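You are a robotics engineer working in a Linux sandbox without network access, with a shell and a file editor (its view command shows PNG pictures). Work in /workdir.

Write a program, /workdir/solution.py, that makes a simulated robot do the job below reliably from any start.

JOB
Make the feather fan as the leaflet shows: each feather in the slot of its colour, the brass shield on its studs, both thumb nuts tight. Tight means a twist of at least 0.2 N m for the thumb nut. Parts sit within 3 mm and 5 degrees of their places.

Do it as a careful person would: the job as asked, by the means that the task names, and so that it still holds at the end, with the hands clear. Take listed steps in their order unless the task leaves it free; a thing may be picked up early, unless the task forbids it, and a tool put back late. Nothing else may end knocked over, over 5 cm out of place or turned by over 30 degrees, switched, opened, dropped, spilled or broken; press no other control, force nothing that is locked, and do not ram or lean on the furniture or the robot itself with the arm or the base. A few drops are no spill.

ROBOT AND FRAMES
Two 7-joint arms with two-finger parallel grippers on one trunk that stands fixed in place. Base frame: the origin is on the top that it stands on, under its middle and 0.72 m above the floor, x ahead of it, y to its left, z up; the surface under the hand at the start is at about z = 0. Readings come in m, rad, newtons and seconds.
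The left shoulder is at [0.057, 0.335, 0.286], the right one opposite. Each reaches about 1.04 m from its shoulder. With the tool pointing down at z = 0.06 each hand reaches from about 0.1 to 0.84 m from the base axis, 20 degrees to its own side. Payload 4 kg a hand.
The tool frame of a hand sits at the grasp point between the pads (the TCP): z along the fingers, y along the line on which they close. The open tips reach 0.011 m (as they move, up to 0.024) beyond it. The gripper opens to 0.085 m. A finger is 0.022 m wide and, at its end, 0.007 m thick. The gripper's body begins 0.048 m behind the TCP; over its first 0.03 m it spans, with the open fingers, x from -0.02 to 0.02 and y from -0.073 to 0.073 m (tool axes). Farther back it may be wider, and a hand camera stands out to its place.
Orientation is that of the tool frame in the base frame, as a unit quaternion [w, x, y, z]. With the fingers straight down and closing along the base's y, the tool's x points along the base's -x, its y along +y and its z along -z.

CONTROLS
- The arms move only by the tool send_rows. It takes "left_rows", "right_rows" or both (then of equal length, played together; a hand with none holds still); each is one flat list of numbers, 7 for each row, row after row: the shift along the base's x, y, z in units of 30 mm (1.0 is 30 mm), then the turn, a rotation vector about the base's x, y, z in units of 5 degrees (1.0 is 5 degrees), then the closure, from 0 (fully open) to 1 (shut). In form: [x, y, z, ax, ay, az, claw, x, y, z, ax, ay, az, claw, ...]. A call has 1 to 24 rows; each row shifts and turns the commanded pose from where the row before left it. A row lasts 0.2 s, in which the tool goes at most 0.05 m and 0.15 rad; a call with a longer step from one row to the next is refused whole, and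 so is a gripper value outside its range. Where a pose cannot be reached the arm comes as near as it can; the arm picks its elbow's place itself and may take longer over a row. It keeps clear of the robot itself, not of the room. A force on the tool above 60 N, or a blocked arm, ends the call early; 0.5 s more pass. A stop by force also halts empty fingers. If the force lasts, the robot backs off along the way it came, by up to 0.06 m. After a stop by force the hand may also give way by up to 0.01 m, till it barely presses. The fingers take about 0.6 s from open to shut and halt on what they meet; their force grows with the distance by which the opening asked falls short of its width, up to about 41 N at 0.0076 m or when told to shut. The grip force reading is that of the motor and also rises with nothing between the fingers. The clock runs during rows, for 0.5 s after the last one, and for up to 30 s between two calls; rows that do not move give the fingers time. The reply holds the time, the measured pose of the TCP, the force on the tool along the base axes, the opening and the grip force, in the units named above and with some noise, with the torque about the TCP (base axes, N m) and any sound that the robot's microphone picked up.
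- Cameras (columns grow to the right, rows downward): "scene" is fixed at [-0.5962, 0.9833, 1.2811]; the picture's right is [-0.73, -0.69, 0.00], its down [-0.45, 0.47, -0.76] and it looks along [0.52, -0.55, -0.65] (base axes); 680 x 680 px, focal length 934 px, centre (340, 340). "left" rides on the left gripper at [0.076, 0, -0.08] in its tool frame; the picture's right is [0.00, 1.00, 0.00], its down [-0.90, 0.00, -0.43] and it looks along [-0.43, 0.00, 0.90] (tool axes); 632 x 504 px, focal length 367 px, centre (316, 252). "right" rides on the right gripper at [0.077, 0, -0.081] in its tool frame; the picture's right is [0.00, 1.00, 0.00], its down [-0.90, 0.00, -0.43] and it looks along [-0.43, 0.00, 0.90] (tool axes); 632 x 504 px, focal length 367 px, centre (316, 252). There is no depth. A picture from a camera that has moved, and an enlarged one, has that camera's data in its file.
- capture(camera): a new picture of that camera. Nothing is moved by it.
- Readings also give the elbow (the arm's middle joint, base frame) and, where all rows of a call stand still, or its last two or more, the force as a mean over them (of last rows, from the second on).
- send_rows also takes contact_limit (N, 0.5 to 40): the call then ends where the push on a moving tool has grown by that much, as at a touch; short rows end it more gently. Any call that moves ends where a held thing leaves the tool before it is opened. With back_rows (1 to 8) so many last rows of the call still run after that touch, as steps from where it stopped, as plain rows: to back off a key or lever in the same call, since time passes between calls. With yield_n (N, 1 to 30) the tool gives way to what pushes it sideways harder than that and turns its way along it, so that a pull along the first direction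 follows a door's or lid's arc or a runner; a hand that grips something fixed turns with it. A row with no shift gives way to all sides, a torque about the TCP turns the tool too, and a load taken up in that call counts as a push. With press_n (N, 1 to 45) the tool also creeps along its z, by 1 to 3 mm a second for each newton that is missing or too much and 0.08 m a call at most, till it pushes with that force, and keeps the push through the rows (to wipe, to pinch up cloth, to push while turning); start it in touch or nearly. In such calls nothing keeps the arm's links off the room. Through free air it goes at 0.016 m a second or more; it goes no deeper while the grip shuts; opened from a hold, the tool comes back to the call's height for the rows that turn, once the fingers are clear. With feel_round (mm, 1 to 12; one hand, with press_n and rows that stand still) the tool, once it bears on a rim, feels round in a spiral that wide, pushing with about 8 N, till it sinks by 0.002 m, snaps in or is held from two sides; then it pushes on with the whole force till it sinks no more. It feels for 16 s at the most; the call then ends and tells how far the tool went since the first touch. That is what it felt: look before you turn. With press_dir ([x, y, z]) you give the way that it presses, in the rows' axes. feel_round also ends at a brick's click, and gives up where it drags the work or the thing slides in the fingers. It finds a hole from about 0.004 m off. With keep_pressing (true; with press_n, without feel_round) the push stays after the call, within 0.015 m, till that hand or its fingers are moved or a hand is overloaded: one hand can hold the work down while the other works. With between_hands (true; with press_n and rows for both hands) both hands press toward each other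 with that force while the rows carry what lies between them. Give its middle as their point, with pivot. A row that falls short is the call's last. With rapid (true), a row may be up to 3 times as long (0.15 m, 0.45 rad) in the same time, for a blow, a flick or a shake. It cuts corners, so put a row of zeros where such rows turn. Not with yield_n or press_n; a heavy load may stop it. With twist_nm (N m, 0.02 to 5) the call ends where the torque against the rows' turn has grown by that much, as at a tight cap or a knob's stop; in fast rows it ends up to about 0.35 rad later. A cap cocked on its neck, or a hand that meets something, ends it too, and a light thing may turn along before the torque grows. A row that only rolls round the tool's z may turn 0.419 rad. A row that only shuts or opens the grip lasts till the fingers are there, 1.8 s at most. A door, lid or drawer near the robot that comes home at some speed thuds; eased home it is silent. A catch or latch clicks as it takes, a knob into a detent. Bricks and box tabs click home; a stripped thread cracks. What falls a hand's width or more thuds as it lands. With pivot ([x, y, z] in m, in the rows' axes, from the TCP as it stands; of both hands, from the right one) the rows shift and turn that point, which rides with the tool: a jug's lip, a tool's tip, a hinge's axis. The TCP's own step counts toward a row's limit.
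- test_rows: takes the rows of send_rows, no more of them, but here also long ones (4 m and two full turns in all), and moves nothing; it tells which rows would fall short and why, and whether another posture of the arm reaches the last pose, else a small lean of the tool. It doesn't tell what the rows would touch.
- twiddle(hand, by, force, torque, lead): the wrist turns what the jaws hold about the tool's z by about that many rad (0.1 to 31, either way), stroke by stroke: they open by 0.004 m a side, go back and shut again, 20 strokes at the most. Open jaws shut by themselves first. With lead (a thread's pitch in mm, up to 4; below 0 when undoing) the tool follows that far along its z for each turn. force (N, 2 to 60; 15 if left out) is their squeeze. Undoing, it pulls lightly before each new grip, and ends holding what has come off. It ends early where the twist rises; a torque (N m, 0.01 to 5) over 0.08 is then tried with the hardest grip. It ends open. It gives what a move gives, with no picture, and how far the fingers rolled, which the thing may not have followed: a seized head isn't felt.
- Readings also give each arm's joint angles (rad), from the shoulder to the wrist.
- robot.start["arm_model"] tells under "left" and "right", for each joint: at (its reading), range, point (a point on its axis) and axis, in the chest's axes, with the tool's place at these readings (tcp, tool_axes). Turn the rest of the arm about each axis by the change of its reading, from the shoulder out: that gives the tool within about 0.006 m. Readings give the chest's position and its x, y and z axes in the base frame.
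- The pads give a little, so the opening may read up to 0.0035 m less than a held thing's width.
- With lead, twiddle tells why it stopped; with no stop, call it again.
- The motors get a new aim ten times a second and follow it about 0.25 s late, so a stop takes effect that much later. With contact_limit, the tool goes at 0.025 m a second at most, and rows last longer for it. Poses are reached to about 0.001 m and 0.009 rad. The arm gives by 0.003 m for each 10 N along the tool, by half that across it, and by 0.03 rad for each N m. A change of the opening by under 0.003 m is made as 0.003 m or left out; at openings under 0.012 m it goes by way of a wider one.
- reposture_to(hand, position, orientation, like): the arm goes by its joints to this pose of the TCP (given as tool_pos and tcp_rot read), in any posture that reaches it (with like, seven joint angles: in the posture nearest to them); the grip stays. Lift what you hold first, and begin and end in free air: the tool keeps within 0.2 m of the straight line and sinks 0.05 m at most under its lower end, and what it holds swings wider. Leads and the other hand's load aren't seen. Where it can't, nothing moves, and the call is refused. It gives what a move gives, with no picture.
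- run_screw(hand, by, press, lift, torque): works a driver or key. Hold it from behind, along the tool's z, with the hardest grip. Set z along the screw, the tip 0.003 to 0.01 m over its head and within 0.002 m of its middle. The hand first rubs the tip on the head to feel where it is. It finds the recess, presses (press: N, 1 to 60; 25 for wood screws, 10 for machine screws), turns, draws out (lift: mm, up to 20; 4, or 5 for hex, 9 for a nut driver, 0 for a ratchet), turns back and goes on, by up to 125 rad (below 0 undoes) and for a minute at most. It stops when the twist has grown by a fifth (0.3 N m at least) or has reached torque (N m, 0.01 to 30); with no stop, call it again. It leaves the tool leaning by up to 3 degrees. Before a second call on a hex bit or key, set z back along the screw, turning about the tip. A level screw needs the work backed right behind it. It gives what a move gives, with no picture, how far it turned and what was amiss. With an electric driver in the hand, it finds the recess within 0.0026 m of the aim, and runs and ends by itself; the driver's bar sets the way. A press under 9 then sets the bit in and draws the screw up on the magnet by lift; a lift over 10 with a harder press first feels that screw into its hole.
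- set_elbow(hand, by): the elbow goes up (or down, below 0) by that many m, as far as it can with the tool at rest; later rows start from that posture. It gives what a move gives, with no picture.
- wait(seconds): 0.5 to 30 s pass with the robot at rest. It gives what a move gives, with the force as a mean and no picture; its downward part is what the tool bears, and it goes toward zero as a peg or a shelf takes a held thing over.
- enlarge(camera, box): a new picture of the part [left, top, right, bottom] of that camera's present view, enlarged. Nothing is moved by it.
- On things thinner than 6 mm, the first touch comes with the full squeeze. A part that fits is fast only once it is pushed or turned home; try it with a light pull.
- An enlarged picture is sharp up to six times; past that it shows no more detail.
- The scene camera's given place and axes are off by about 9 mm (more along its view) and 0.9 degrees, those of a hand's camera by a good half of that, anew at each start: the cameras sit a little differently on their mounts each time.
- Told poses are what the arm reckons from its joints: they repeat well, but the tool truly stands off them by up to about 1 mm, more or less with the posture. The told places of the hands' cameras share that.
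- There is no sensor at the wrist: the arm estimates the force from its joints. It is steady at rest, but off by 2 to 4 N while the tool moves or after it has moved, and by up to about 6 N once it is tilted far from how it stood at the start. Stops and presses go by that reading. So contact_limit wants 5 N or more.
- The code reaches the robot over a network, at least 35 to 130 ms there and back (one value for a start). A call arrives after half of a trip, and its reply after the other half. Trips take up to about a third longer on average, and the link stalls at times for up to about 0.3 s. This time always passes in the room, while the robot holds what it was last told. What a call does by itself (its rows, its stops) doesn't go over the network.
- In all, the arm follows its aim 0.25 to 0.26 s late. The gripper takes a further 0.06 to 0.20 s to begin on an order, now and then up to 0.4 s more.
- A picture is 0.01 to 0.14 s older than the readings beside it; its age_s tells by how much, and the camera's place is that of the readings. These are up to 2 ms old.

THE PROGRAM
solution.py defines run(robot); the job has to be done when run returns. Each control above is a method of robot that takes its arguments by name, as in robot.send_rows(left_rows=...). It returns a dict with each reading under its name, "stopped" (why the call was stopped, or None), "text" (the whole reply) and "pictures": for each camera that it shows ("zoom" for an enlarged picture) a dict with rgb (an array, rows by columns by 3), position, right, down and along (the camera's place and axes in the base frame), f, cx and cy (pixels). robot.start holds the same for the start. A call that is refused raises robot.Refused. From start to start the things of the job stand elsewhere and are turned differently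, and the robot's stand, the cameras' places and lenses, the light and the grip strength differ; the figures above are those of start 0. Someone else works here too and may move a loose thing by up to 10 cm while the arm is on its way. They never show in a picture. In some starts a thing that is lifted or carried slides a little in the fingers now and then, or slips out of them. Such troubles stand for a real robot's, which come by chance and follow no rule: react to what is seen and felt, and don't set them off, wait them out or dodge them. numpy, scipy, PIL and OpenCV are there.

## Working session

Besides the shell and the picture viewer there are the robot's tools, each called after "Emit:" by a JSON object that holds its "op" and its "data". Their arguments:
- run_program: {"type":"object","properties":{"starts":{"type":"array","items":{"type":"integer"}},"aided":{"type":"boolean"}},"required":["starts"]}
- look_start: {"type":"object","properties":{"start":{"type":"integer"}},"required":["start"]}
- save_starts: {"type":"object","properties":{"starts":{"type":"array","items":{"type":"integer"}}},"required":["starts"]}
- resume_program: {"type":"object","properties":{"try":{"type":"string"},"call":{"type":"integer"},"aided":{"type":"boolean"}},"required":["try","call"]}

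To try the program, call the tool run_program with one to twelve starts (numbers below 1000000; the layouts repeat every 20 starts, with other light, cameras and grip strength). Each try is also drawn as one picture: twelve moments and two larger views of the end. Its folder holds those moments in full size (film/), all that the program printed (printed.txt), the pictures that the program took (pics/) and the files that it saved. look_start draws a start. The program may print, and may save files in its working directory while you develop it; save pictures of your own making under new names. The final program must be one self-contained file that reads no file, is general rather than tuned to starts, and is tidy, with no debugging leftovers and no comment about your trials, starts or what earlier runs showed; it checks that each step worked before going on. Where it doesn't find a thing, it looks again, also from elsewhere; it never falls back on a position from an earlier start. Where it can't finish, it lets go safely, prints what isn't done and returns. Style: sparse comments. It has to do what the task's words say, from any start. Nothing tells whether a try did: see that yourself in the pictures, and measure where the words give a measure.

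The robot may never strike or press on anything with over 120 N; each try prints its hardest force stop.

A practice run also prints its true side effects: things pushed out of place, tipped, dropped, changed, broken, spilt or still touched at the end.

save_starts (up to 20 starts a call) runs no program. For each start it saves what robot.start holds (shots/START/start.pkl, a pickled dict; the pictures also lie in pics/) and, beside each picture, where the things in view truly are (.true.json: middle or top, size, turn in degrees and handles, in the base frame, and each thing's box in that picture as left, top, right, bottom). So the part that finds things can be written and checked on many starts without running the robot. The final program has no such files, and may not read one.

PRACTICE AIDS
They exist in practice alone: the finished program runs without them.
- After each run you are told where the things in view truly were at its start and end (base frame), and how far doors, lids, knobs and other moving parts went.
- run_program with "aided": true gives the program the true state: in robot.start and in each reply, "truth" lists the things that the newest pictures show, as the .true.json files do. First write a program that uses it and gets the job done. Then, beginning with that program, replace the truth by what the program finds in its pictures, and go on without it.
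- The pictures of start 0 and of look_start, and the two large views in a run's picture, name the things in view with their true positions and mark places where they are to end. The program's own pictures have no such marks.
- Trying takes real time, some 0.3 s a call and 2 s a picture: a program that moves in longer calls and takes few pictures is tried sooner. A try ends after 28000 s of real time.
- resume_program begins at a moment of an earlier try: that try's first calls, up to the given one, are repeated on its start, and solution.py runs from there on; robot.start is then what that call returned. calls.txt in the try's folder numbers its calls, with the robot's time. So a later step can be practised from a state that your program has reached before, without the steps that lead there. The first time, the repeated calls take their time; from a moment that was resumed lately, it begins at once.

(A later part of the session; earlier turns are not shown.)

View /workdir/pics/m.png

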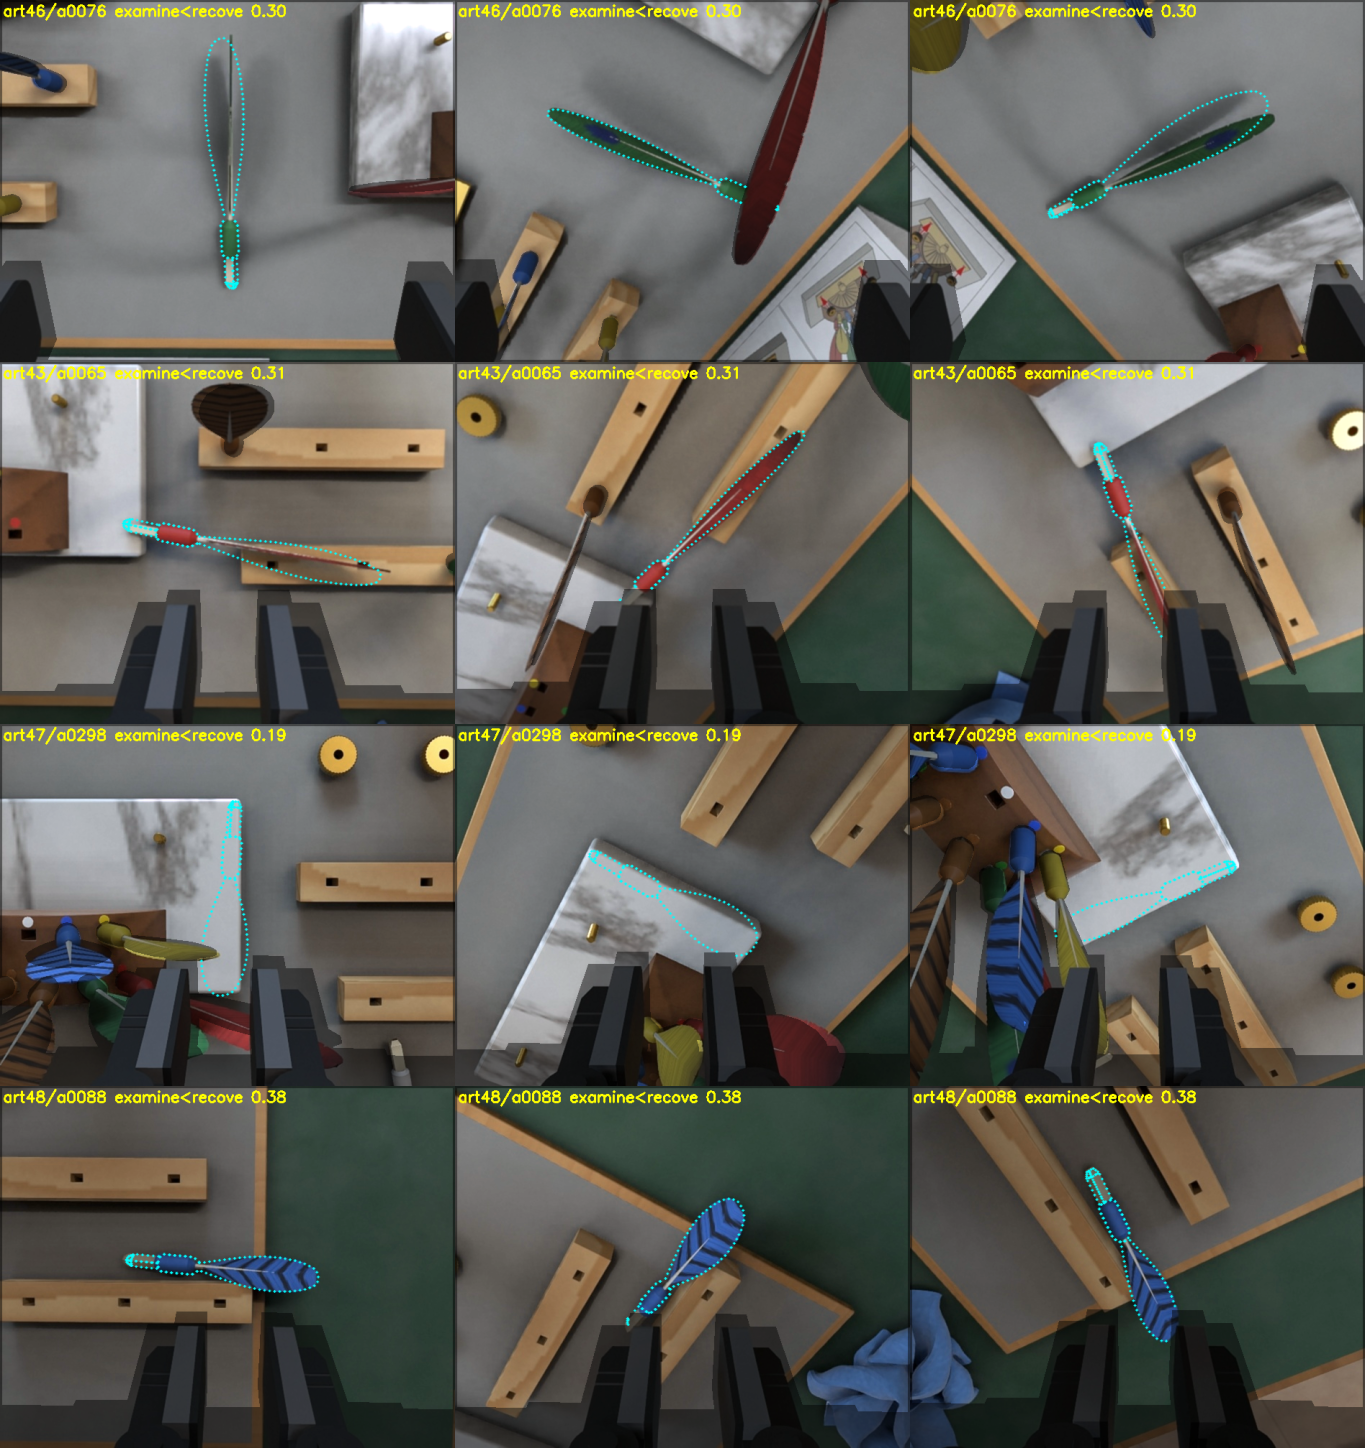

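```bash
cd /workdir/dev; ls; wc -l k1.py w1.py v1.py v2.py j0.py j1.py; cat build.sh; cat k1.py
```

```text
att.py
ba.py
base.py
base2.py
build.sh
c1.py
c10.py
c11.py
c12.py
c13.py
c14.py
c15.py
c16.py
c17.py
c18.py
c19.py
c2.py
c20.py
c21.py
c22.py
c23.py
c24.py
c25.py
c26.py
c27.py
c28.py
c29.py
c3.py
c30.py
c4.py
c5.py
c6.py
c7.py
c8.py
c9.py
cal2.pkl
ctl.py
d0.py
dry.py
dry2.py
e19.py
e20.py
e21.py
e22.py
fake.py
j0.py
j1.py
k1.py
kin.py
lg.py
log.py
m2.py
meas.py
mont.py
mounts.pkl
old
post.pkl
r2.py
r3.py
r4.py
reach.py
rect.py
s1.py
s2.py
sh.py
st.py
start.py
t1.py
t2.py
t3.py
t4.py
t5.py
t6.py
v1.py
v2.py
w1.py
x0.py
x1.py
x2.py
x3.py
x4.py
x5.py
  360 k1.py
   72 w1.py
  237 v1.py
  146 v2.py
   73 j0.py
  592 j1.py
 1480 total
#!/bin/sh
# build.sh [extra dev files]: without arguments gives the final program
cd /workdir/dev; cat k1.py w1.py v1.py v2.py j0.py j1.py "$@" > /workdir/solution.py; python -m pyflakes /workdir/solution.py 2>/dev/null; python -c "import ast;ast.parse(open('/workdir/solution.py').read())"; wc -l /workdir/solution.py
"""Builds the feather fan: the long row, the short row, the shield, the two thumb nuts."""
from collections import Counter, namedtuple
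from functools import cache
from heapq import heappop, heappush
from itertools import count, islice, product

import cv2
import numpy as np
from scipy.ndimage import gaussian_filter1d
from scipy.optimize import least_squares
from scipy.sparse.csgraph import shortest_path
from scipy.spatial import ConvexHull
from scipy.spatial.distance import cdist
from scipy.spatial.transform import Rotation as Rot

HANDS = ('left', 'right')
OTHER = {'left': 'right', 'right': 'left'}
SIDE = {'left': 1, 'right': -1}
X, Y, Z = np.eye(3)
inv = np.linalg.inv
norm = np.linalg.norm


class Mishap(Exception):
    """A step did not work."""


# ---- geometry

def unit(v):
    return v / norm(v, axis=-1, keepdims=True)


def frame(R=np.eye(3), p=(0, 0, 0)):
    T = np.eye(4)
    T[:3, :3], T[:3, 3] = R, p
    return T


def shift(x=0., y=0., z=0.):
    return frame(p=(x, y, z))


def turn(axis, deg):
    return frame(Rot.from_rotvec(np.radians(deg) * axis).as_matrix())


def nudge(v):
    return frame(Rot.from_rotvec(v[3:6]).as_matrix(), v[:3])


def apply(T, points):
    return np.asarray(points) @ T[:3, :3].T + T[:3, 3]


def pointing(heading, tilt):
    """Tool leaning by tilt from the vertical, its fingers toward heading, its camera underneath."""
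    return turn(Z, heading) @ turn(Y, 180 - tilt)


def balls(points, radius):
    points = np.reshape(points, (-1, 3))
    return np.c_[points, np.broadcast_to(radius, len(points))]


def rod(a, b, radius, n):
    return balls(np.linspace(a, b, n), radius)


def slab(xs, ys, top, radius):
    axes = [np.linspace(a + radius, b - radius, int((b - a) / radius / 1.4) + 1) for a, b in (xs, ys)]
    return balls(np.stack(np.meshgrid(*axes, top - radius), -1), radius)


def placed(T, shape):
    return np.c_[apply(T, shape[:, :3]), shape[:, 3]]


def ball_gap(centres, radii, shape):
    """Least distance, up to 5 cm, between each set of balls and a shape."""
    gaps, radii = [], np.reshape(radii, (-1, 1))
    for points in centres:
        low, high = (points - radii).min(0) - .05, (points + radii).max(0) + .05
        near = shape[((shape[:, :3] + shape[:, 3:] > low) & (shape[:, :3] - shape[:, 3:] < high)).all(1)]
        gaps.append((cdist(points, near[:, :3]) - near[:, 3] - radii).min(initial=.05))
    return np.array(gaps)


# ---- the robot's body

MAST = np.vstack([rod((0, 0, .03), (0, 0, .09), .055, 2), rod((-.07, 0, .1), (.09, 0, .1), .035, 6),
                  rod((0, 0, .09), (-.144, 0, .715), .028, 20), rod((-.144, 0, .715), (-.14, 0, .87), .035, 5),
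                  rod((-.14, 0, .87), (0, 0, .83), .07, 4)])
LINK_RADII = np.repeat([.05, .052, .048, .045], [6, 12, 10, 4])
HAND_BALLS = np.array([[0, 0, -.02, .07], [.02, 0, -.08, .09], [.02, 0, -.14, .09]])
CAMERA = frame(np.c_[Y, unit(np.array([-.9, 0, -.43])), unit(np.array([-.43, 0, .9]))], (.076, 0, -.08))


def fingertip(opening):
    return np.sqrt(.0575 ** 2 - (opening / 2 - .0055) ** 2) - .033


def hand_boxes(opening):
    h, tip = opening / 2, fingertip(opening)
    finger = [(.011, h, h + .0065, tip - .006, tip),
              (.011, h, h + .013, tip - .0375, tip - .006),
              (.0135, h, h + .022, tip - .046, tip - .0375),
              (.0195, max(0, h - .012), h + .032, tip - .064, tip - .046),
              (.0195, 0, max(.052, h + .031), tip - .078, tip - .064),
              (.0195, 0, max(.063, h + .028), -.095, tip - .078)]
    boxes = [(-x, x, *sorted((s * a, s * b)), c, d) for x, a, b, c, d in finger for s in (-1, 1)]
    boxes += [(-.0375, .0375, -.0425, .0425, -.15, -.075), (-.055, -.03, -.02, .02, -.125, -.083),
              (.03, .1, -.047, .047, -.125, -.078), (-.045, .085, -.05, .05, -.185, -.125)]
    return np.reshape(boxes, (-1, 3, 2))


def hand_gap(T, opening, shape, floor):
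    """Least distance between the hand, at each of the poses T, and a set of balls."""
    boxes = hand_boxes(opening)
    middle, half = boxes.mean(2), np.diff(boxes)[..., 0] / 2
    T = np.reshape(T, (-1, 4, 4))
    local = (shape[:, :3] - T[:, None, :3, 3]) @ T[:, :3, :3]
    i, j = np.nonzero((np.abs(local - [.02, 0, -.08]) - shape[:, 3:] < [.11, .105, .135]).all(2))
    d = np.abs(local[i, j, None] - middle) - half
    d = norm(np.maximum(d, 0), axis=2) + np.minimum(d.max(2), 0)
    gap = (T[:, 2, :3] @ middle.T - np.abs(T[:, 2, :3]) @ half.T).min(1) + T[:, 2, 3] - floor
    np.minimum.at(gap, i, d.min(1) - shape[j, 3])
    return np.minimum(gap, .03)


class Arm:
    """Kinematics of one arm, for many postures at once."""

    def __init__(self, start, hand):
        model, chest = start['arm_model'][hand], np.array(start['chest position'])
        self.at, self.axis = np.array(model['at']), unit(np.array(model['axis']))
        self.low, self.high = np.array(model['range']).T
        self.point = np.array(model['point']) + chest
        self.tool = frame(Rot.from_matrix(np.array(model['tool_axes']).T).as_matrix(), model['tcp'] + chest)
        self.cross = np.array([np.cross(np.eye(3), a) for a in self.axis])
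        self.seeds = np.random.default_rng(0).uniform(self.low, self.high, (96, 7)) * [1, .5, 1, 1, 1, .8, 1]

    def forward(self, q):
        d = (np.atleast_2d(q) - self.at)[..., None, None]
        turns = np.eye(3) + np.sin(d) * self.cross + (1 - np.cos(d)) * (self.cross @ self.cross)
        T = np.tile(np.eye(4), (len(d), 1, 1))
        points, axes = np.empty((2, len(d), 7, 3))
        R, t = T[:, :3, :3], T[:, :3, 3]
        for i in range(7):
            points[:, i], axes[:, i] = R @ self.point[i] + t, R @ self.axis[i]
            R = R @ turns[:, i]
            t = points[:, i] - R @ self.point[i]
        T[:, :3, :3], T[:, :3, 3] = R, t
        T = T @ self.tool
        return T, points, np.concatenate([np.cross(axes, T[:, None, :3, 3] - points), .3 * axes], 2)

    def inverse(self, goal, q, steps=20):
        q = np.array(np.atleast_2d(q), float)
        for _ in range(steps):
            T, _, J = self.forward(q)
            spin = Rot.from_matrix(goal[..., :3, :3] @ T[:, :3, :3].transpose(0, 2, 1)).as_rotvec()
            error = np.c_[goal[..., :3, 3] - T[:, :3, 3], .3 * spin]
            good = norm(error, axis=1) < 1e-4
            if good.all():
                break
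            dq = (J @ np.linalg.solve(J.transpose(0, 2, 1) @ J + 1e-4 * np.eye(6), error[..., None]))[..., 0]
            q += dq * np.minimum(1, .6 / (np.abs(dq).max(1, keepdims=True) + 1e-9))
        return q, good

    def ease(self, q):
        """1 where every joint is far enough from its stops for the arm to follow rows calmly."""
        slack = np.minimum(q - self.low, self.high - q)
        return (slack / [.4, .4, .4, .12, .4, .3, .4]).min(-1)

    def agility(self, q):
        return np.linalg.svd(self.forward(q)[2], compute_uv=False)[:, -1] / .06

    def links(self, q):
        T, points, _ = self.forward(q)
        shoulder, elbow, wrist = points[:, 1], points[:, 3], points[:, 5]
        flange = T[:, :3, 3] - .19 * T[:, :3, 2]
        spans = [(shoulder * [1, 1, 0], shoulder, 6), (shoulder, elbow, 12), (elbow, wrist, 10), (wrist, flange, 4)]
        return T, np.concatenate([np.linspace(a, b, n + 1, axis=1)[:, 1:] for a, b, n in spans], 1)


class Load:
    """What a hand holds: its shape, its pose in the tool frame, and how it may be laid on the table."""

    def __init__(self, shape, pose, width, rest):
        self.shape, self.pose, self.width, self.rest, self.colour = shape, pose, width, rest, None


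class Rig:
    """Both arms, with what they hold."""

    def __init__(self, robot):
        self.robot, self.state = robot, robot.start
        self.arms = {h: Arm(robot.start, h) for h in HANDS}
        self.asked = {h: self.opening(h) for h in HANDS}
        self.load = dict.fromkeys(HANDS)
        self.random = np.random.default_rng(0)

    def joints(self, hand):
        return np.array(self.state[hand + '_joint angles'])

    def pose(self, hand):
        w, x, y, z = self.state[hand + '_tcp_rot']
        return frame(Rot.from_quat([x, y, z, w]).as_matrix(), self.state[hand + '_tool_pos'])

    def opening(self, hand):
        return self.state[hand + '_opening']

    def body(self, hand, q):
        T, links = self.arms[hand].links(q)
        return np.vstack([balls(links[0], LINK_RADII), [[*links[0, 5], .065]], placed(T[0], HAND_BALLS)])

    def link_gap(self, links, world):
        links, radii = links[:, 8:], LINK_RADII[8:]
        room = np.minimum(links - [-.35, -.9, 0], [.9, .9, 1.4] - links).min(2) - radii
        return np.minimum(ball_gap(links, radii, world), room.min(1)) - .01

    def postures(self, hand, path, world):
        """Postures at the first pose of a path, and for each a grade: 1 if it follows the path with ease."""
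        arm = self.arms[hand]
        spans = [norm(apply(T, [0, 0, -.31]) - arm.point[1]) for T in path]
        if min(spans) < .245 or max(spans) > .73:
            return np.zeros((0, 7)), np.zeros(0)
        q, good = arm.inverse(path[0], np.vstack([arm.seeds, self.joints(hand)]))
        q = (q + np.pi) % (2 * np.pi) - np.pi
        q = first = q[good & (arm.ease(q) > .1)]
        grade = np.ones(len(q))
        for T in path if len(q) else ():
            q, good = arm.inverse(T, q, 8)
            gap = self.link_gap(arm.links(q)[1], world)
            grade = np.min([grade, good, arm.ease(q), arm.agility(q), gap / .015], 0)
        return first[grade > 0], grade[grade > 0]

    def route(self, hand, goal, world):
        """Postures that lead to the goal on straight lines of the joints."""
        arm, start, load = self.arms[hand], self.joints(hand), self.load[hand]
        near = np.vstack([world, self.body(hand, start)[:6]])

        def gaps(q):
            T, links = arm.links(q)
            gap = np.minimum(hand_gap(T, self.opening(hand), near, BOARD), self.link_gap(links, world))
            if load:
                held = apply(load.pose, load.shape[:, :3]) @ T[:, :3, :3].transpose(0, 2, 1) + T[:, None, :3, 3]
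                gap = np.min([gap, ball_gap(held, load.shape[:, 3], near), held[..., 2].min(1) - BOARD], 0)
            return gap, T[:, :3, 3]

        end_gaps, ends = gaps([start, goal])

        def free(q):
            gap, p = gaps(q)
            need = (end_gaps - .003 + .1 * norm(p[:, None] - ends, axis=2)).min(1)
            return gap > np.minimum(need, .022), p

        def passable(a, b, stray):
            for n in (7, int(np.abs(b - a) @ [.7, .7, .5, .5, .35, .35, .1] / .02) + 3):
                ok, p = free(np.linspace(a, b, n))
                line = np.linspace(p[0], p[-1], n)
                if not ok.all() or norm(p - line, axis=1).max() > stray or p[:, 2].min() < line[:, 2].min() - .04:
                    return False
            return True

        if passable(start, goal, .05 if load else .15):
            return [goal]
        for spread, stray in ((.1, .04), (.25, .05), (.5, .08), (.9, .15)):
            t = np.clip(self.random.uniform(-.1, 1.1, (200, 1)), 0, 1)
            via = start + t * (goal - start) + self.random.normal(0, spread, (200, 7)) * self.random.random((200, 1))
            T = arm.forward(via)[0]
            T[:, :3, 3] = ends[0] + t * (ends[1] - ends[0]) + self.random.normal(0, stray / 2, (200, 3))
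            T[:, 2, 3] += self.random.uniform(0, .2, 200)
            via = arm.inverse(T, via, 5)[0]
            nodes = np.vstack([start, goal, via[(arm.ease(via) > .1) & (arm.agility(via) > .4) & free(via)[0]]])
            p = arm.forward(nodes)[0][:, :3, 3]
            cost = np.abs(nodes[:, None] - nodes).max(2) + 4 * norm(p[:, None] - p, axis=2) + .3
            tested = set()
            for _ in range(150):
                before = shortest_path(cost, indices=0, return_predecessors=True)[1]
                if before[1] < 0:
                    break
                way = [1]
                while way[0]:
                    way.insert(0, before[way[0]])
                for edge in zip(way, way[1:]):
                    if edge not in tested and not passable(*nodes[list(edge)], stray if load else .15):
                        cost[edge] = cost[edge[::-1]] = 0
                        break
                    tested.add(edge)
                else:
                    return nodes[way[1:]]
        return None

    def travel(self, hand, path, world, then=None):
        """Brings the tool to the first pose of a path, in a posture that suits it and the path that comes next."""
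        arm, world = self.arms[hand], np.vstack([world, self.body(OTHER[hand], self.joints(OTHER[hand]))])
        q, grade = self.postures(hand, path, world)
        if len(q):
            merit = 3 * grade + 2 * arm.forward(q)[1][:, 3, 2] - .1 * np.abs(q[:, [0, 2]]).sum(1)
            merit -= (.6 if self.load[hand] else .25) * np.abs(q - self.joints(hand)).max(1)
            later, grade = self.postures(hand, then, world) if then else ((), ())
            if len(later):
                merit += (3 * grade - .6 * np.abs(q[:, None] - later).max(2)).max(1)
            q = q[np.argsort(-merit)[:5]]
        for goal in q:
            route = self.route(hand, goal, world)
            if route is not None and all(self.reposture(hand, via) for via in route):
                return
        raise Mishap(f'the {hand} arm finds no way to {np.round(path[0][:3, 3], 2)}')

    def reposture(self, hand, q, splits=2):
        T = self.arms[hand].forward(q)[0][0]
        x, y, z, w = Rot.from_matrix(T[:3, :3]).as_quat().tolist()
        try:
            self.take_in(self.robot.reposture_to(hand=hand, position=T[:3, 3].tolist(), orientation=[w, x, y, z],
                                                 like=q.tolist()))
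        except self.robot.Refused:
            return splits > 0 and all(self.reposture(hand, via, splits - 1) for via in ((self.joints(hand) + q) / 2, q))
        return norm(self.pose(hand)[:3, 3] - T[:3, 3]) < .01

    def take_in(self, reply):
        self.state = reply
        for hand, load in self.load.items():
            if load and abs(self.opening(hand) - load.width) > .0018:
                load.width = self.opening(hand)
                raise Mishap(f'the part slipped in the {hand} hand')

    def send(self, hand, rows, **options):
        claw = np.clip(1 - self.asked[hand] / .085, 0, 1)
        for i in range(0, len(rows), 24):
            flat = [float(v) for row in rows[i:i + 24] for v in (*row, claw)]
            self.take_in(self.robot.send_rows(**{hand + '_rows': flat}, **options))
            if self.state['stopped']:
                return False
        return True

    def glide(self, hand, *poses, step=.015, opening=None, **options):
        """Sets the opening, then goes on straight lines through the poses; False if the move was stopped."""
        rows, here = [], self.pose(hand)
        if opening is not None:
            self.asked[hand], rows = opening, [np.zeros(6)]
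        for T in poses:
            move, spin = T[:3, 3] - here[:3, 3], Rot.from_matrix(T[:3, :3] @ here[:3, :3].T).as_rotvec()
            n = int(max(norm(move) / step, norm(spin) / .145)) + 1
            rows += [np.r_[move / .03, spin / np.radians(5)] / n] * n
            here = T
        return self.send(hand, rows, **options)

    def open(self, hand, opening):
        self.load[hand] = None
        if self.asked[hand] != opening:
            self.glide(hand, opening=opening)

    def seize(self, hand, pose, shape, width, rest):
        self.glide(hand, opening=0)
        if abs(self.opening(hand) - width) > .002:
            raise Mishap(f'the {hand} hand missed its grip')
        self.load[hand] = Load(shape, inv(self.pose(hand)) @ pose, self.opening(hand), rest)
        return self.load[hand]
```

```bash
cd /workdir/dev; cat w1.py; cat v1.py
```

```text
# ---- the parts, in metres; a feather's frame lies where its tang enters a slot, z along the quill

BOARD, RACK, MARBLE = .009, .0315, .031
ARCH_AXIS, ARCH_RADIUS, TANG = .007, .074, .0205
ROWS = ((.0492, {-40: 'red', -24: 'green', -8: 'brown', 8: 'brown', 24: 'green', 40: 'red'}),
        (.0192, {-32: 'yellow', -16: 'blue', 0: 'white', 16: 'blue', 32: 'yellow'}))
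LENGTH = dict(red=.1545, green=.1545, brown=.1545, yellow=.1095, blue=.1095, white=.1095)
STUDS, STUD_TOP = np.array([[-.038, -.068, MARBLE], [-.038, .068, MARBLE]]), .047
SHIELD_SEAT, NUT_HEIGHT, NUT_SEAT, PITCH = shift(-.032, 0, MARBLE), .013, .0465, .001


def on_arch(x, angle, radius=ARCH_RADIUS):
    return shift(x, 0, ARCH_AXIS) @ turn(X, -angle) @ shift(z=radius)


def feather_shape(colour):
    length = LENGTH[colour]
    parts = [rod((0, 0, .008), (0, 0, .023), .006, 4), rod((0, 0, .003 - TANG), (0, 0, 0), .003, 4)]
    for z in np.arange(.03, length, .006):
        half = min(.017, .006 + .031 * (z - .028) / (length - .028), .008 + .6 * (length - z)) - .0015
        parts.append(rod((0, -half, z), (0, half, z), .0015, 5))
    return np.vstack(parts)


FEATHER = {colour: feather_shape(colour) for colour in LENGTH}
RACK_SHAPE = slab((-.012, .012), (-.032, .032), 0, .006)
FOOT_SHAPE = np.vstack([slab((-.065, .065), (-.12, .12), MARBLE, .008)]
                       + [placed(on_arch(0, a), rod((.014, 0, -.006), (.054, 0, -.006), .006, 6)) for a in range(-70, 71, 7)]
                       + [rod(s, s + .013 * Z, .003, 4) for s in STUDS])
SHIELD_SHAPE = np.vstack([slab((-.02, .032), (-.082, .082), .003, .0045), rod((0, 0, .005), (0, 0, .012), .009, 2)]
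                         + [placed(turn(X, a), rod((.0305, 0, .02), (.0305, 0, .045), .003, 5)) for a in range(-90, 91, 12)])
NUT_SHAPE = balls([[.0065 * np.cos(a), .0065 * np.sin(a), -.0065] for a in np.arange(6) * np.pi / 3], .0065)


def feather_grasp(heading, tilt, reach=.011):
    """The tool in a feather's frame: the pads hold the collar and pass under the vane."""
    return shift(z=.025) @ pointing(heading, tilt) @ shift(.011, 0, reach - .025)


def shield_grasp(heading, tilt):
    return shift(z=.006) @ pointing(heading, tilt) @ shift(z=-.0235)


def nut_grasp(heading, depth):
    return shift(z=-depth) @ pointing(heading, 8) @ shift(z=-.023)


GRASP_OPENING, RELEASE_OPENING, BRASS_OPENING = .02, .0155, .04
PADS = shift(-.008, 0, .019)
GRASPS = [(heading, tilt) for headings, tilts in (((-15, 15, 165, 195), (30, 25, 35, 22)),
                                                  ((-105, -75, 75, 105), (35, 30, 42)),
                                                  ((-45, 45, 135, 225), (35, 40, 45)))
          for tilt in tilts for heading in headings]


def feather_path(seat, grasp):
    """Tool poses: standing off, over the slot, in the slot, and drawn back from the collar."""
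    return [seat @ shift(z=.035) @ grasp @ shift(z=-.055), seat @ shift(z=TANG + .005) @ grasp, seat @ grasp,
            seat @ grasp @ shift(z=-.028)]


class Socket:
    """A slot of the arch (with its colour and angle) or a hole in a rack."""

    def __init__(self, pose, colour=None, angle=0, holds=None):
        self.pose, self.colour, self.angle, self.holds = pose, colour, angle, holds

    def feather_pose(self):
        sag = 3.4 * np.sign(self.angle)
        return self.pose @ shift(z=-.01) @ turn(X, -sag) @ shift(z=.01)


# ---- seeing

BINS = 121
# hue, its tolerance, and the least saturation
PAINTS = dict(red=(3, 11, .4), brown=(26, 6, .5), brass=(42, 8, .35), yellow=(51, 9, .35), green=(128, 22, .3),
              blue=(220, 20, .3), wood=(33, 8, .2))


def likeness(rgb, paint):
    hsv = cv2.cvtColor(np.float32(rgb).reshape(1, -1, 3), cv2.COLOR_RGB2HSV).reshape(rgb.shape)
    hue, saturation, value = np.moveaxis(hsv, -1, 0)
    if paint == 'dark':
        return np.clip(1.6 - 7 * value, 0, 1)
    if paint == 'shade':
        return 1 - value
    if paint in ('white', 'grey'):
        return np.clip(1.8 - 6 * saturation, 0, 1) * np.clip(6 * value - .6, 0, 1)
    middle, tolerance, least = PAINTS[paint]
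    off = ((hue - middle + 180) % 360 - 180) / tolerance
    like = np.exp(-off ** 4) * np.clip(.5 + 4 * (saturation - least), 0, 1)
    if paint == 'brass':
        glare = np.clip(6 * value - 3.4, 0, 1) * np.clip(3 * value - 2.3 + 8 * (rgb[..., 1] - rgb[..., 2]), 0, 1)
        return np.maximum(like, glare)
    return like


def colour_cast(rgb):
    pixels = rgb[::4, ::4].reshape(-1, 3).astype(float)
    tint = np.log(pixels[(pixels.min(1) > 30) & (pixels.max(1) < 250)])
    tint -= tint.mean(1, keepdims=True)
    grey = np.zeros(3)
    for reach in (.3, .2, .12, .08, .06, .06):
        grey = np.median(tint[norm(tint - grey, axis=1) < reach], 0)
    return np.exp(grey)


class Solid:
    """A convex piece of a part, or a flat mark on it that is seen from the side it faces."""

    def __init__(self, points, paint=None, facing=None):
        self.points, self.paint, self.facing = np.reshape(points, (-1, 3)), paint, facing
        self.planes = None if facing is not None else np.unique(ConvexHull(self.points).equations.round(7), axis=0)

    def hides(self, eye, points):
        height = self.planes[:, :3] @ eye + self.planes[:, 3] + .0002
        slope = (points - eye) @ self.planes[:, :3].T
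        cross = -height / np.where(np.abs(slope) < 1e-12, 1e-12, slope)
        return np.where(slope < 0, cross, 0).max(1) < np.where(slope >= 0, cross, 1).min(1)


def lathe(*profile):
    return np.array([[r * np.cos(a), r * np.sin(a), z] for r, z in profile for a in np.arange(24) * np.pi / 12])


def ring(radius, z=0., n=8):
    return lathe((radius, z))[::24 // n]


def box(xs, ys, zs):
    return np.array(list(product(xs, ys, zs)))


def mark(T, points, paint):
    return Solid(apply(T, points), paint, T[:3, 2])


def facets(points, paint):
    """A convex solid as its flat faces, so that the creases between them count as edges."""
    return [Solid(points[np.abs(points @ plane[:3] + plane[3]) < 1e-6], paint, plane[:3]) for plane in Solid(points).planes]


class Picture:
    def __init__(self, data, hand, mount, cast):
        self.hand = hand
        rgb = data['rgb'] / cast / 255
        # A burnt-out channel is brighter than it reads.
        rgb = np.where(data['rgb'] > 245, np.maximum(rgb, rgb[..., 1:2] * [1.08, 1, 1]), rgb)
        self.rgb = cv2.GaussianBlur(np.float32(rgb), None, .7)
        self.told = frame(Rot.from_matrix(np.c_[data['right'], data['down'], data['along']]).as_matrix(), data['position'])
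        self.pose, self.f, self.centre = self.told @ mount, data['f'], np.array([data['cx'], data['cy']]) - .5
        self.clear = np.pad(np.ones(np.array(self.rgb.shape[:2]) - 6, np.uint8), 3)
        self.maps = {}

    def hide(self, solids, pose):
        for solid in solids:
            points = apply(pose, solid.points)
            if apply(inv(self.pose), points)[:, 2].min() > .005:
                cv2.fillConvexPoly(self.clear, cv2.convexHull(np.int32(self.project(points).round())), 0)
        self.maps = {}
        return self

    def map(self, paint):
        if paint not in self.maps:
            like = likeness(self.rgb, paint)
            if paint == 'white':
                value = self.rgb.mean(2)
                around = cv2.medianBlur(np.uint8(200 * value), 2 * int(self.f / 9) + 1) / 200
                like = like * np.clip(4 * (value / (around + .02) - 1), 0, 1)
            self.maps[paint] = cv2.GaussianBlur(np.float32(like), None, 1.2) * self.clear
        return self.maps[paint]

    def pixels(self, points):
        u, v = np.moveaxis(self.project(points) + .5, -1, 0)
        return np.clip(v, 0, self.clear.shape[0] - 1).astype(int), np.clip(u, 0, self.clear.shape[1] - 1).astype(int)

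    def project(self, points):
        local = (points - self.pose[:3, 3]) @ self.pose[:3, :3]
        return self.f * local[..., :2] / np.maximum(local[..., 2:], 1e-3) + self.centre

    def outline(self, solids, pose):
        """Points on the visible edges of the solids, their outward normals in the picture, and their solids."""
        eye, found = apply(inv(pose), self.pose[:3, 3]), []
        for index, solid in enumerate(solids):
            if solid.facing is None or unit(eye - solid.points.mean(0)) @ solid.facing > .15:
                pixels = self.project(apply(pose, solid.points))
                hull = cv2.convexHull(np.float32(pixels), returnPoints=False)[:, 0]
                hull = np.r_[hull, hull[0]]
                sides = np.diff(pixels[hull], axis=0)
                way = np.r_[0, np.cumsum(norm(sides, axis=1))]
                n = int(np.clip(way[-1] / 7, 10, 80))
                stops = (np.arange(n) + .5) / n * way[-1]
                points = np.stack([np.interp(stops, way, axis) for axis in solid.points[hull].T], 1)
                normals = unit(sides[np.searchsorted(way, stops) - 1]) @ [[0, -1], [1, 0]]
                found.append(np.c_[points, normals, np.full(n, index)])
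        found = np.vstack(found + [np.zeros((0, 6))])
        points = apply(pose, found[:, :3])
        seen = self.clear[self.pixels(points)] > 0
        for index, solid in enumerate(solids):
            if solid.facing is None:
                seen &= ~solid.hides(eye, found[:, :3]) | (found[:, 5] == index)
        return points[seen], found[seen, 3:5], found[seen, 5].astype(int)

    def edges(self, points, normals, reach, paints):
        """How much like the edge of a thing of that paint each place across the outline looks."""
        across = normals[:, None] * (reach[:, None] * np.linspace(-1, 1, BINS))[..., None]
        line = np.float32(self.project(points)[:, None] + across)
        along = np.float32(normals[:, None, ::-1] * [-1, 1])
        rgb = sum(cv2.remap(self.rgb, line + k * along, None, cv2.INTER_LINEAR, borderMode=cv2.BORDER_REPLICATE)
                  for k in (-3, -1.5, 0, 1.5, 3)) / 5
        smooth = gaussian_filter1d(rgb, 3, axis=1, mode='nearest')
        step = 8 * norm(gaussian_filter1d(rgb, 3, axis=1, order=1, mode='nearest'), axis=2) / (smooth.mean(2) + .15)
        step /= step.max(1, keepdims=True) + .06
        inside = smooth[:, np.maximum(np.arange(BINS) - 9, 0)]
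        for paint in set(paints) - {None}:
            step[paints == paint] *= .3 + .7 * likeness(inside[paints == paint], paint)
        return step


def align(pictures, solids, pose, spread, pivot=None, trust=.3):
    """Fits a part's outline to the pictures. spread tells how far it may be off, along and about the axes of
    the pivot, in mm and degrees. Gives its pose and how well its outline was seen, from 0 to 1."""
    pivot = pose if pivot is None else pivot
    spread = np.array(spread) * np.repeat([.001, np.pi / 180], 3)
    moved = lambda change: pivot @ nudge(change * spread) @ inv(pivot) @ pose
    paints, random = np.array([solid.paint for solid in solids]), np.random.default_rng(0)
    mean, scatter = np.zeros(6), np.eye(6)
    for _ in range(4):
        here, tables, slopes = moved(mean), [], []
        for picture in pictures:
            points, normals, owner = picture.outline(solids, here)
            if len(points):
                steps = [picture.project(apply(moved(mean + d) @ inv(here), points)) for d in .01 * np.eye(6)]
                slope = ((np.array(steps) - picture.project(points)) * normals).sum(2).T * 100
                reach = np.maximum(3 * np.sqrt(((slope @ scatter) * slope).sum(1)), 9)
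                tables.append(picture.edges(points, normals, reach, paints[owner]))
                slopes.append(slope / reach[:, None] * (BINS // 2))
        if not tables:
            return pose, 0.
        table, slope, origin = np.pad(np.vstack(tables), ((0, 0), (1, 1))), np.vstack(slopes), mean
        rows = np.arange(len(table))
        read = lambda change: table[rows, np.clip((change - origin) @ slope.T + BINS / 2 + 1, 0, BINS + 1).astype(int)]
        wide = scatter
        for n in (3000, 600, 400, 300, 300):
            trials = np.vstack([mean, random.multivariate_normal(mean, scatter, n)])
            score = trust * read(trials).sum(1) - (trials ** 2).sum(1) / 2
            best = trials[np.argsort(-score)[:30]]
            mean, scatter = best[:15].mean(0), 1.5 * np.cov(best.T) + .02 * scatter
        scatter = 2 * scatter + .06 * wide
    return moved(mean), read(mean).sum() / (len(rows) + 8)


def best_of(fits):
    return max(fits, key=lambda fit: fit[1], default=(None, 0))


def share(pictures, points, paint):
    """How much of the paint the pictures show at each set of points."""
    pixels = [picture.pixels(points) for picture in pictures]
    shown = sum(picture.map(paint)[at].mean(-1) for picture, at in zip(pictures, pixels))
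    return shown / np.maximum(sum(picture.clear[at].mean(-1) for picture, at in zip(pictures, pixels)), min(len(pictures), 1.5))


def rate(pictures, probes, poses):
    """probes: (points, paint, weight) with the paint that a part shows there, or for a weight below 0 does not."""
    scores = []
    for T in np.array_split(np.float32(poses), len(poses) // 20000 + 1):
        scores.append(sum(weight * share(pictures, points @ T[:, :3, :3].transpose(0, 2, 1) + T[:, None, :3, 3], paint)
                          for points, paint, weight in probes))
    return np.hstack(scores)


def spots(pictures, paint, size, area, heights, n, pitch):
    """The n points of a grid over the area (two corners) that show a patch of the paint, no larger than size."""
    grid = np.stack(np.meshgrid(*[np.arange(a, b, pitch) for a, b in zip(*area)], heights), -1).reshape(-1, 1, 3)
    score = share(pictures, np.float32(grid), paint)
    grid, score = grid[score > .2], score[score > .2]
    return grid[np.argsort(share(pictures, np.float32(grid + ring(size)), paint) - score)[:n], 0]


def spread_out(places, turns, anchor):
    """Poses that have each of the turns and bring the anchor to each of the places."""
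    poses = np.tile(np.array(turns), (len(places), 1, 1, 1))
    poses[..., :3, 3] = places[:, None] - poses[..., :3, :3] @ anchor
    return poses.reshape(-1, 4, 4)


def search(pictures, probes, poses, spread, n):
    """The n best places for a part, with their scores, starting from many poses."""
    random, found = np.random.default_rng(0), []
    spread, middle = np.array(spread) * np.repeat([.001, np.pi / 180], 3), probes[0][0].mean(0)
    ends = np.c_[probes[0][0][[0, -1]], np.ones(2)].T
    apart = lambda a, b: norm((a - b)[..., :3, :] @ ends, axis=-2).max(-1) > .015
    poses = poses[np.argsort(-rate(pictures, probes, poses))] if len(poses) else poses
    while len(poses) and len(found) < 2 * n + 4:
        best, poses = poses[0], poses[apart(poses, poses[0])]
        for scale in .8 ** np.arange(8):
            change = random.normal(0, scale * spread, (200, 6)) * (np.arange(200) > 0)[:, None]
            trials = np.tile(np.eye(4), (200, 1, 1))
            trials[:, :3, :3] = Rot.from_rotvec(change[:, 3:]).as_matrix()
            trials[:, :3, 3] = change[:, :3] + middle - trials[:, :3, :3] @ middle
            scores = rate(pictures, probes, best @ trials)
            best = best @ trials[scores.argmax()]
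        found.append((scores.max(), best))
    found.sort(key=lambda entry: -entry[0])
    return [(score, T) for i, (score, T) in enumerate(found) if all(apart(T, better) for _, better in found[:i])][:n]
```

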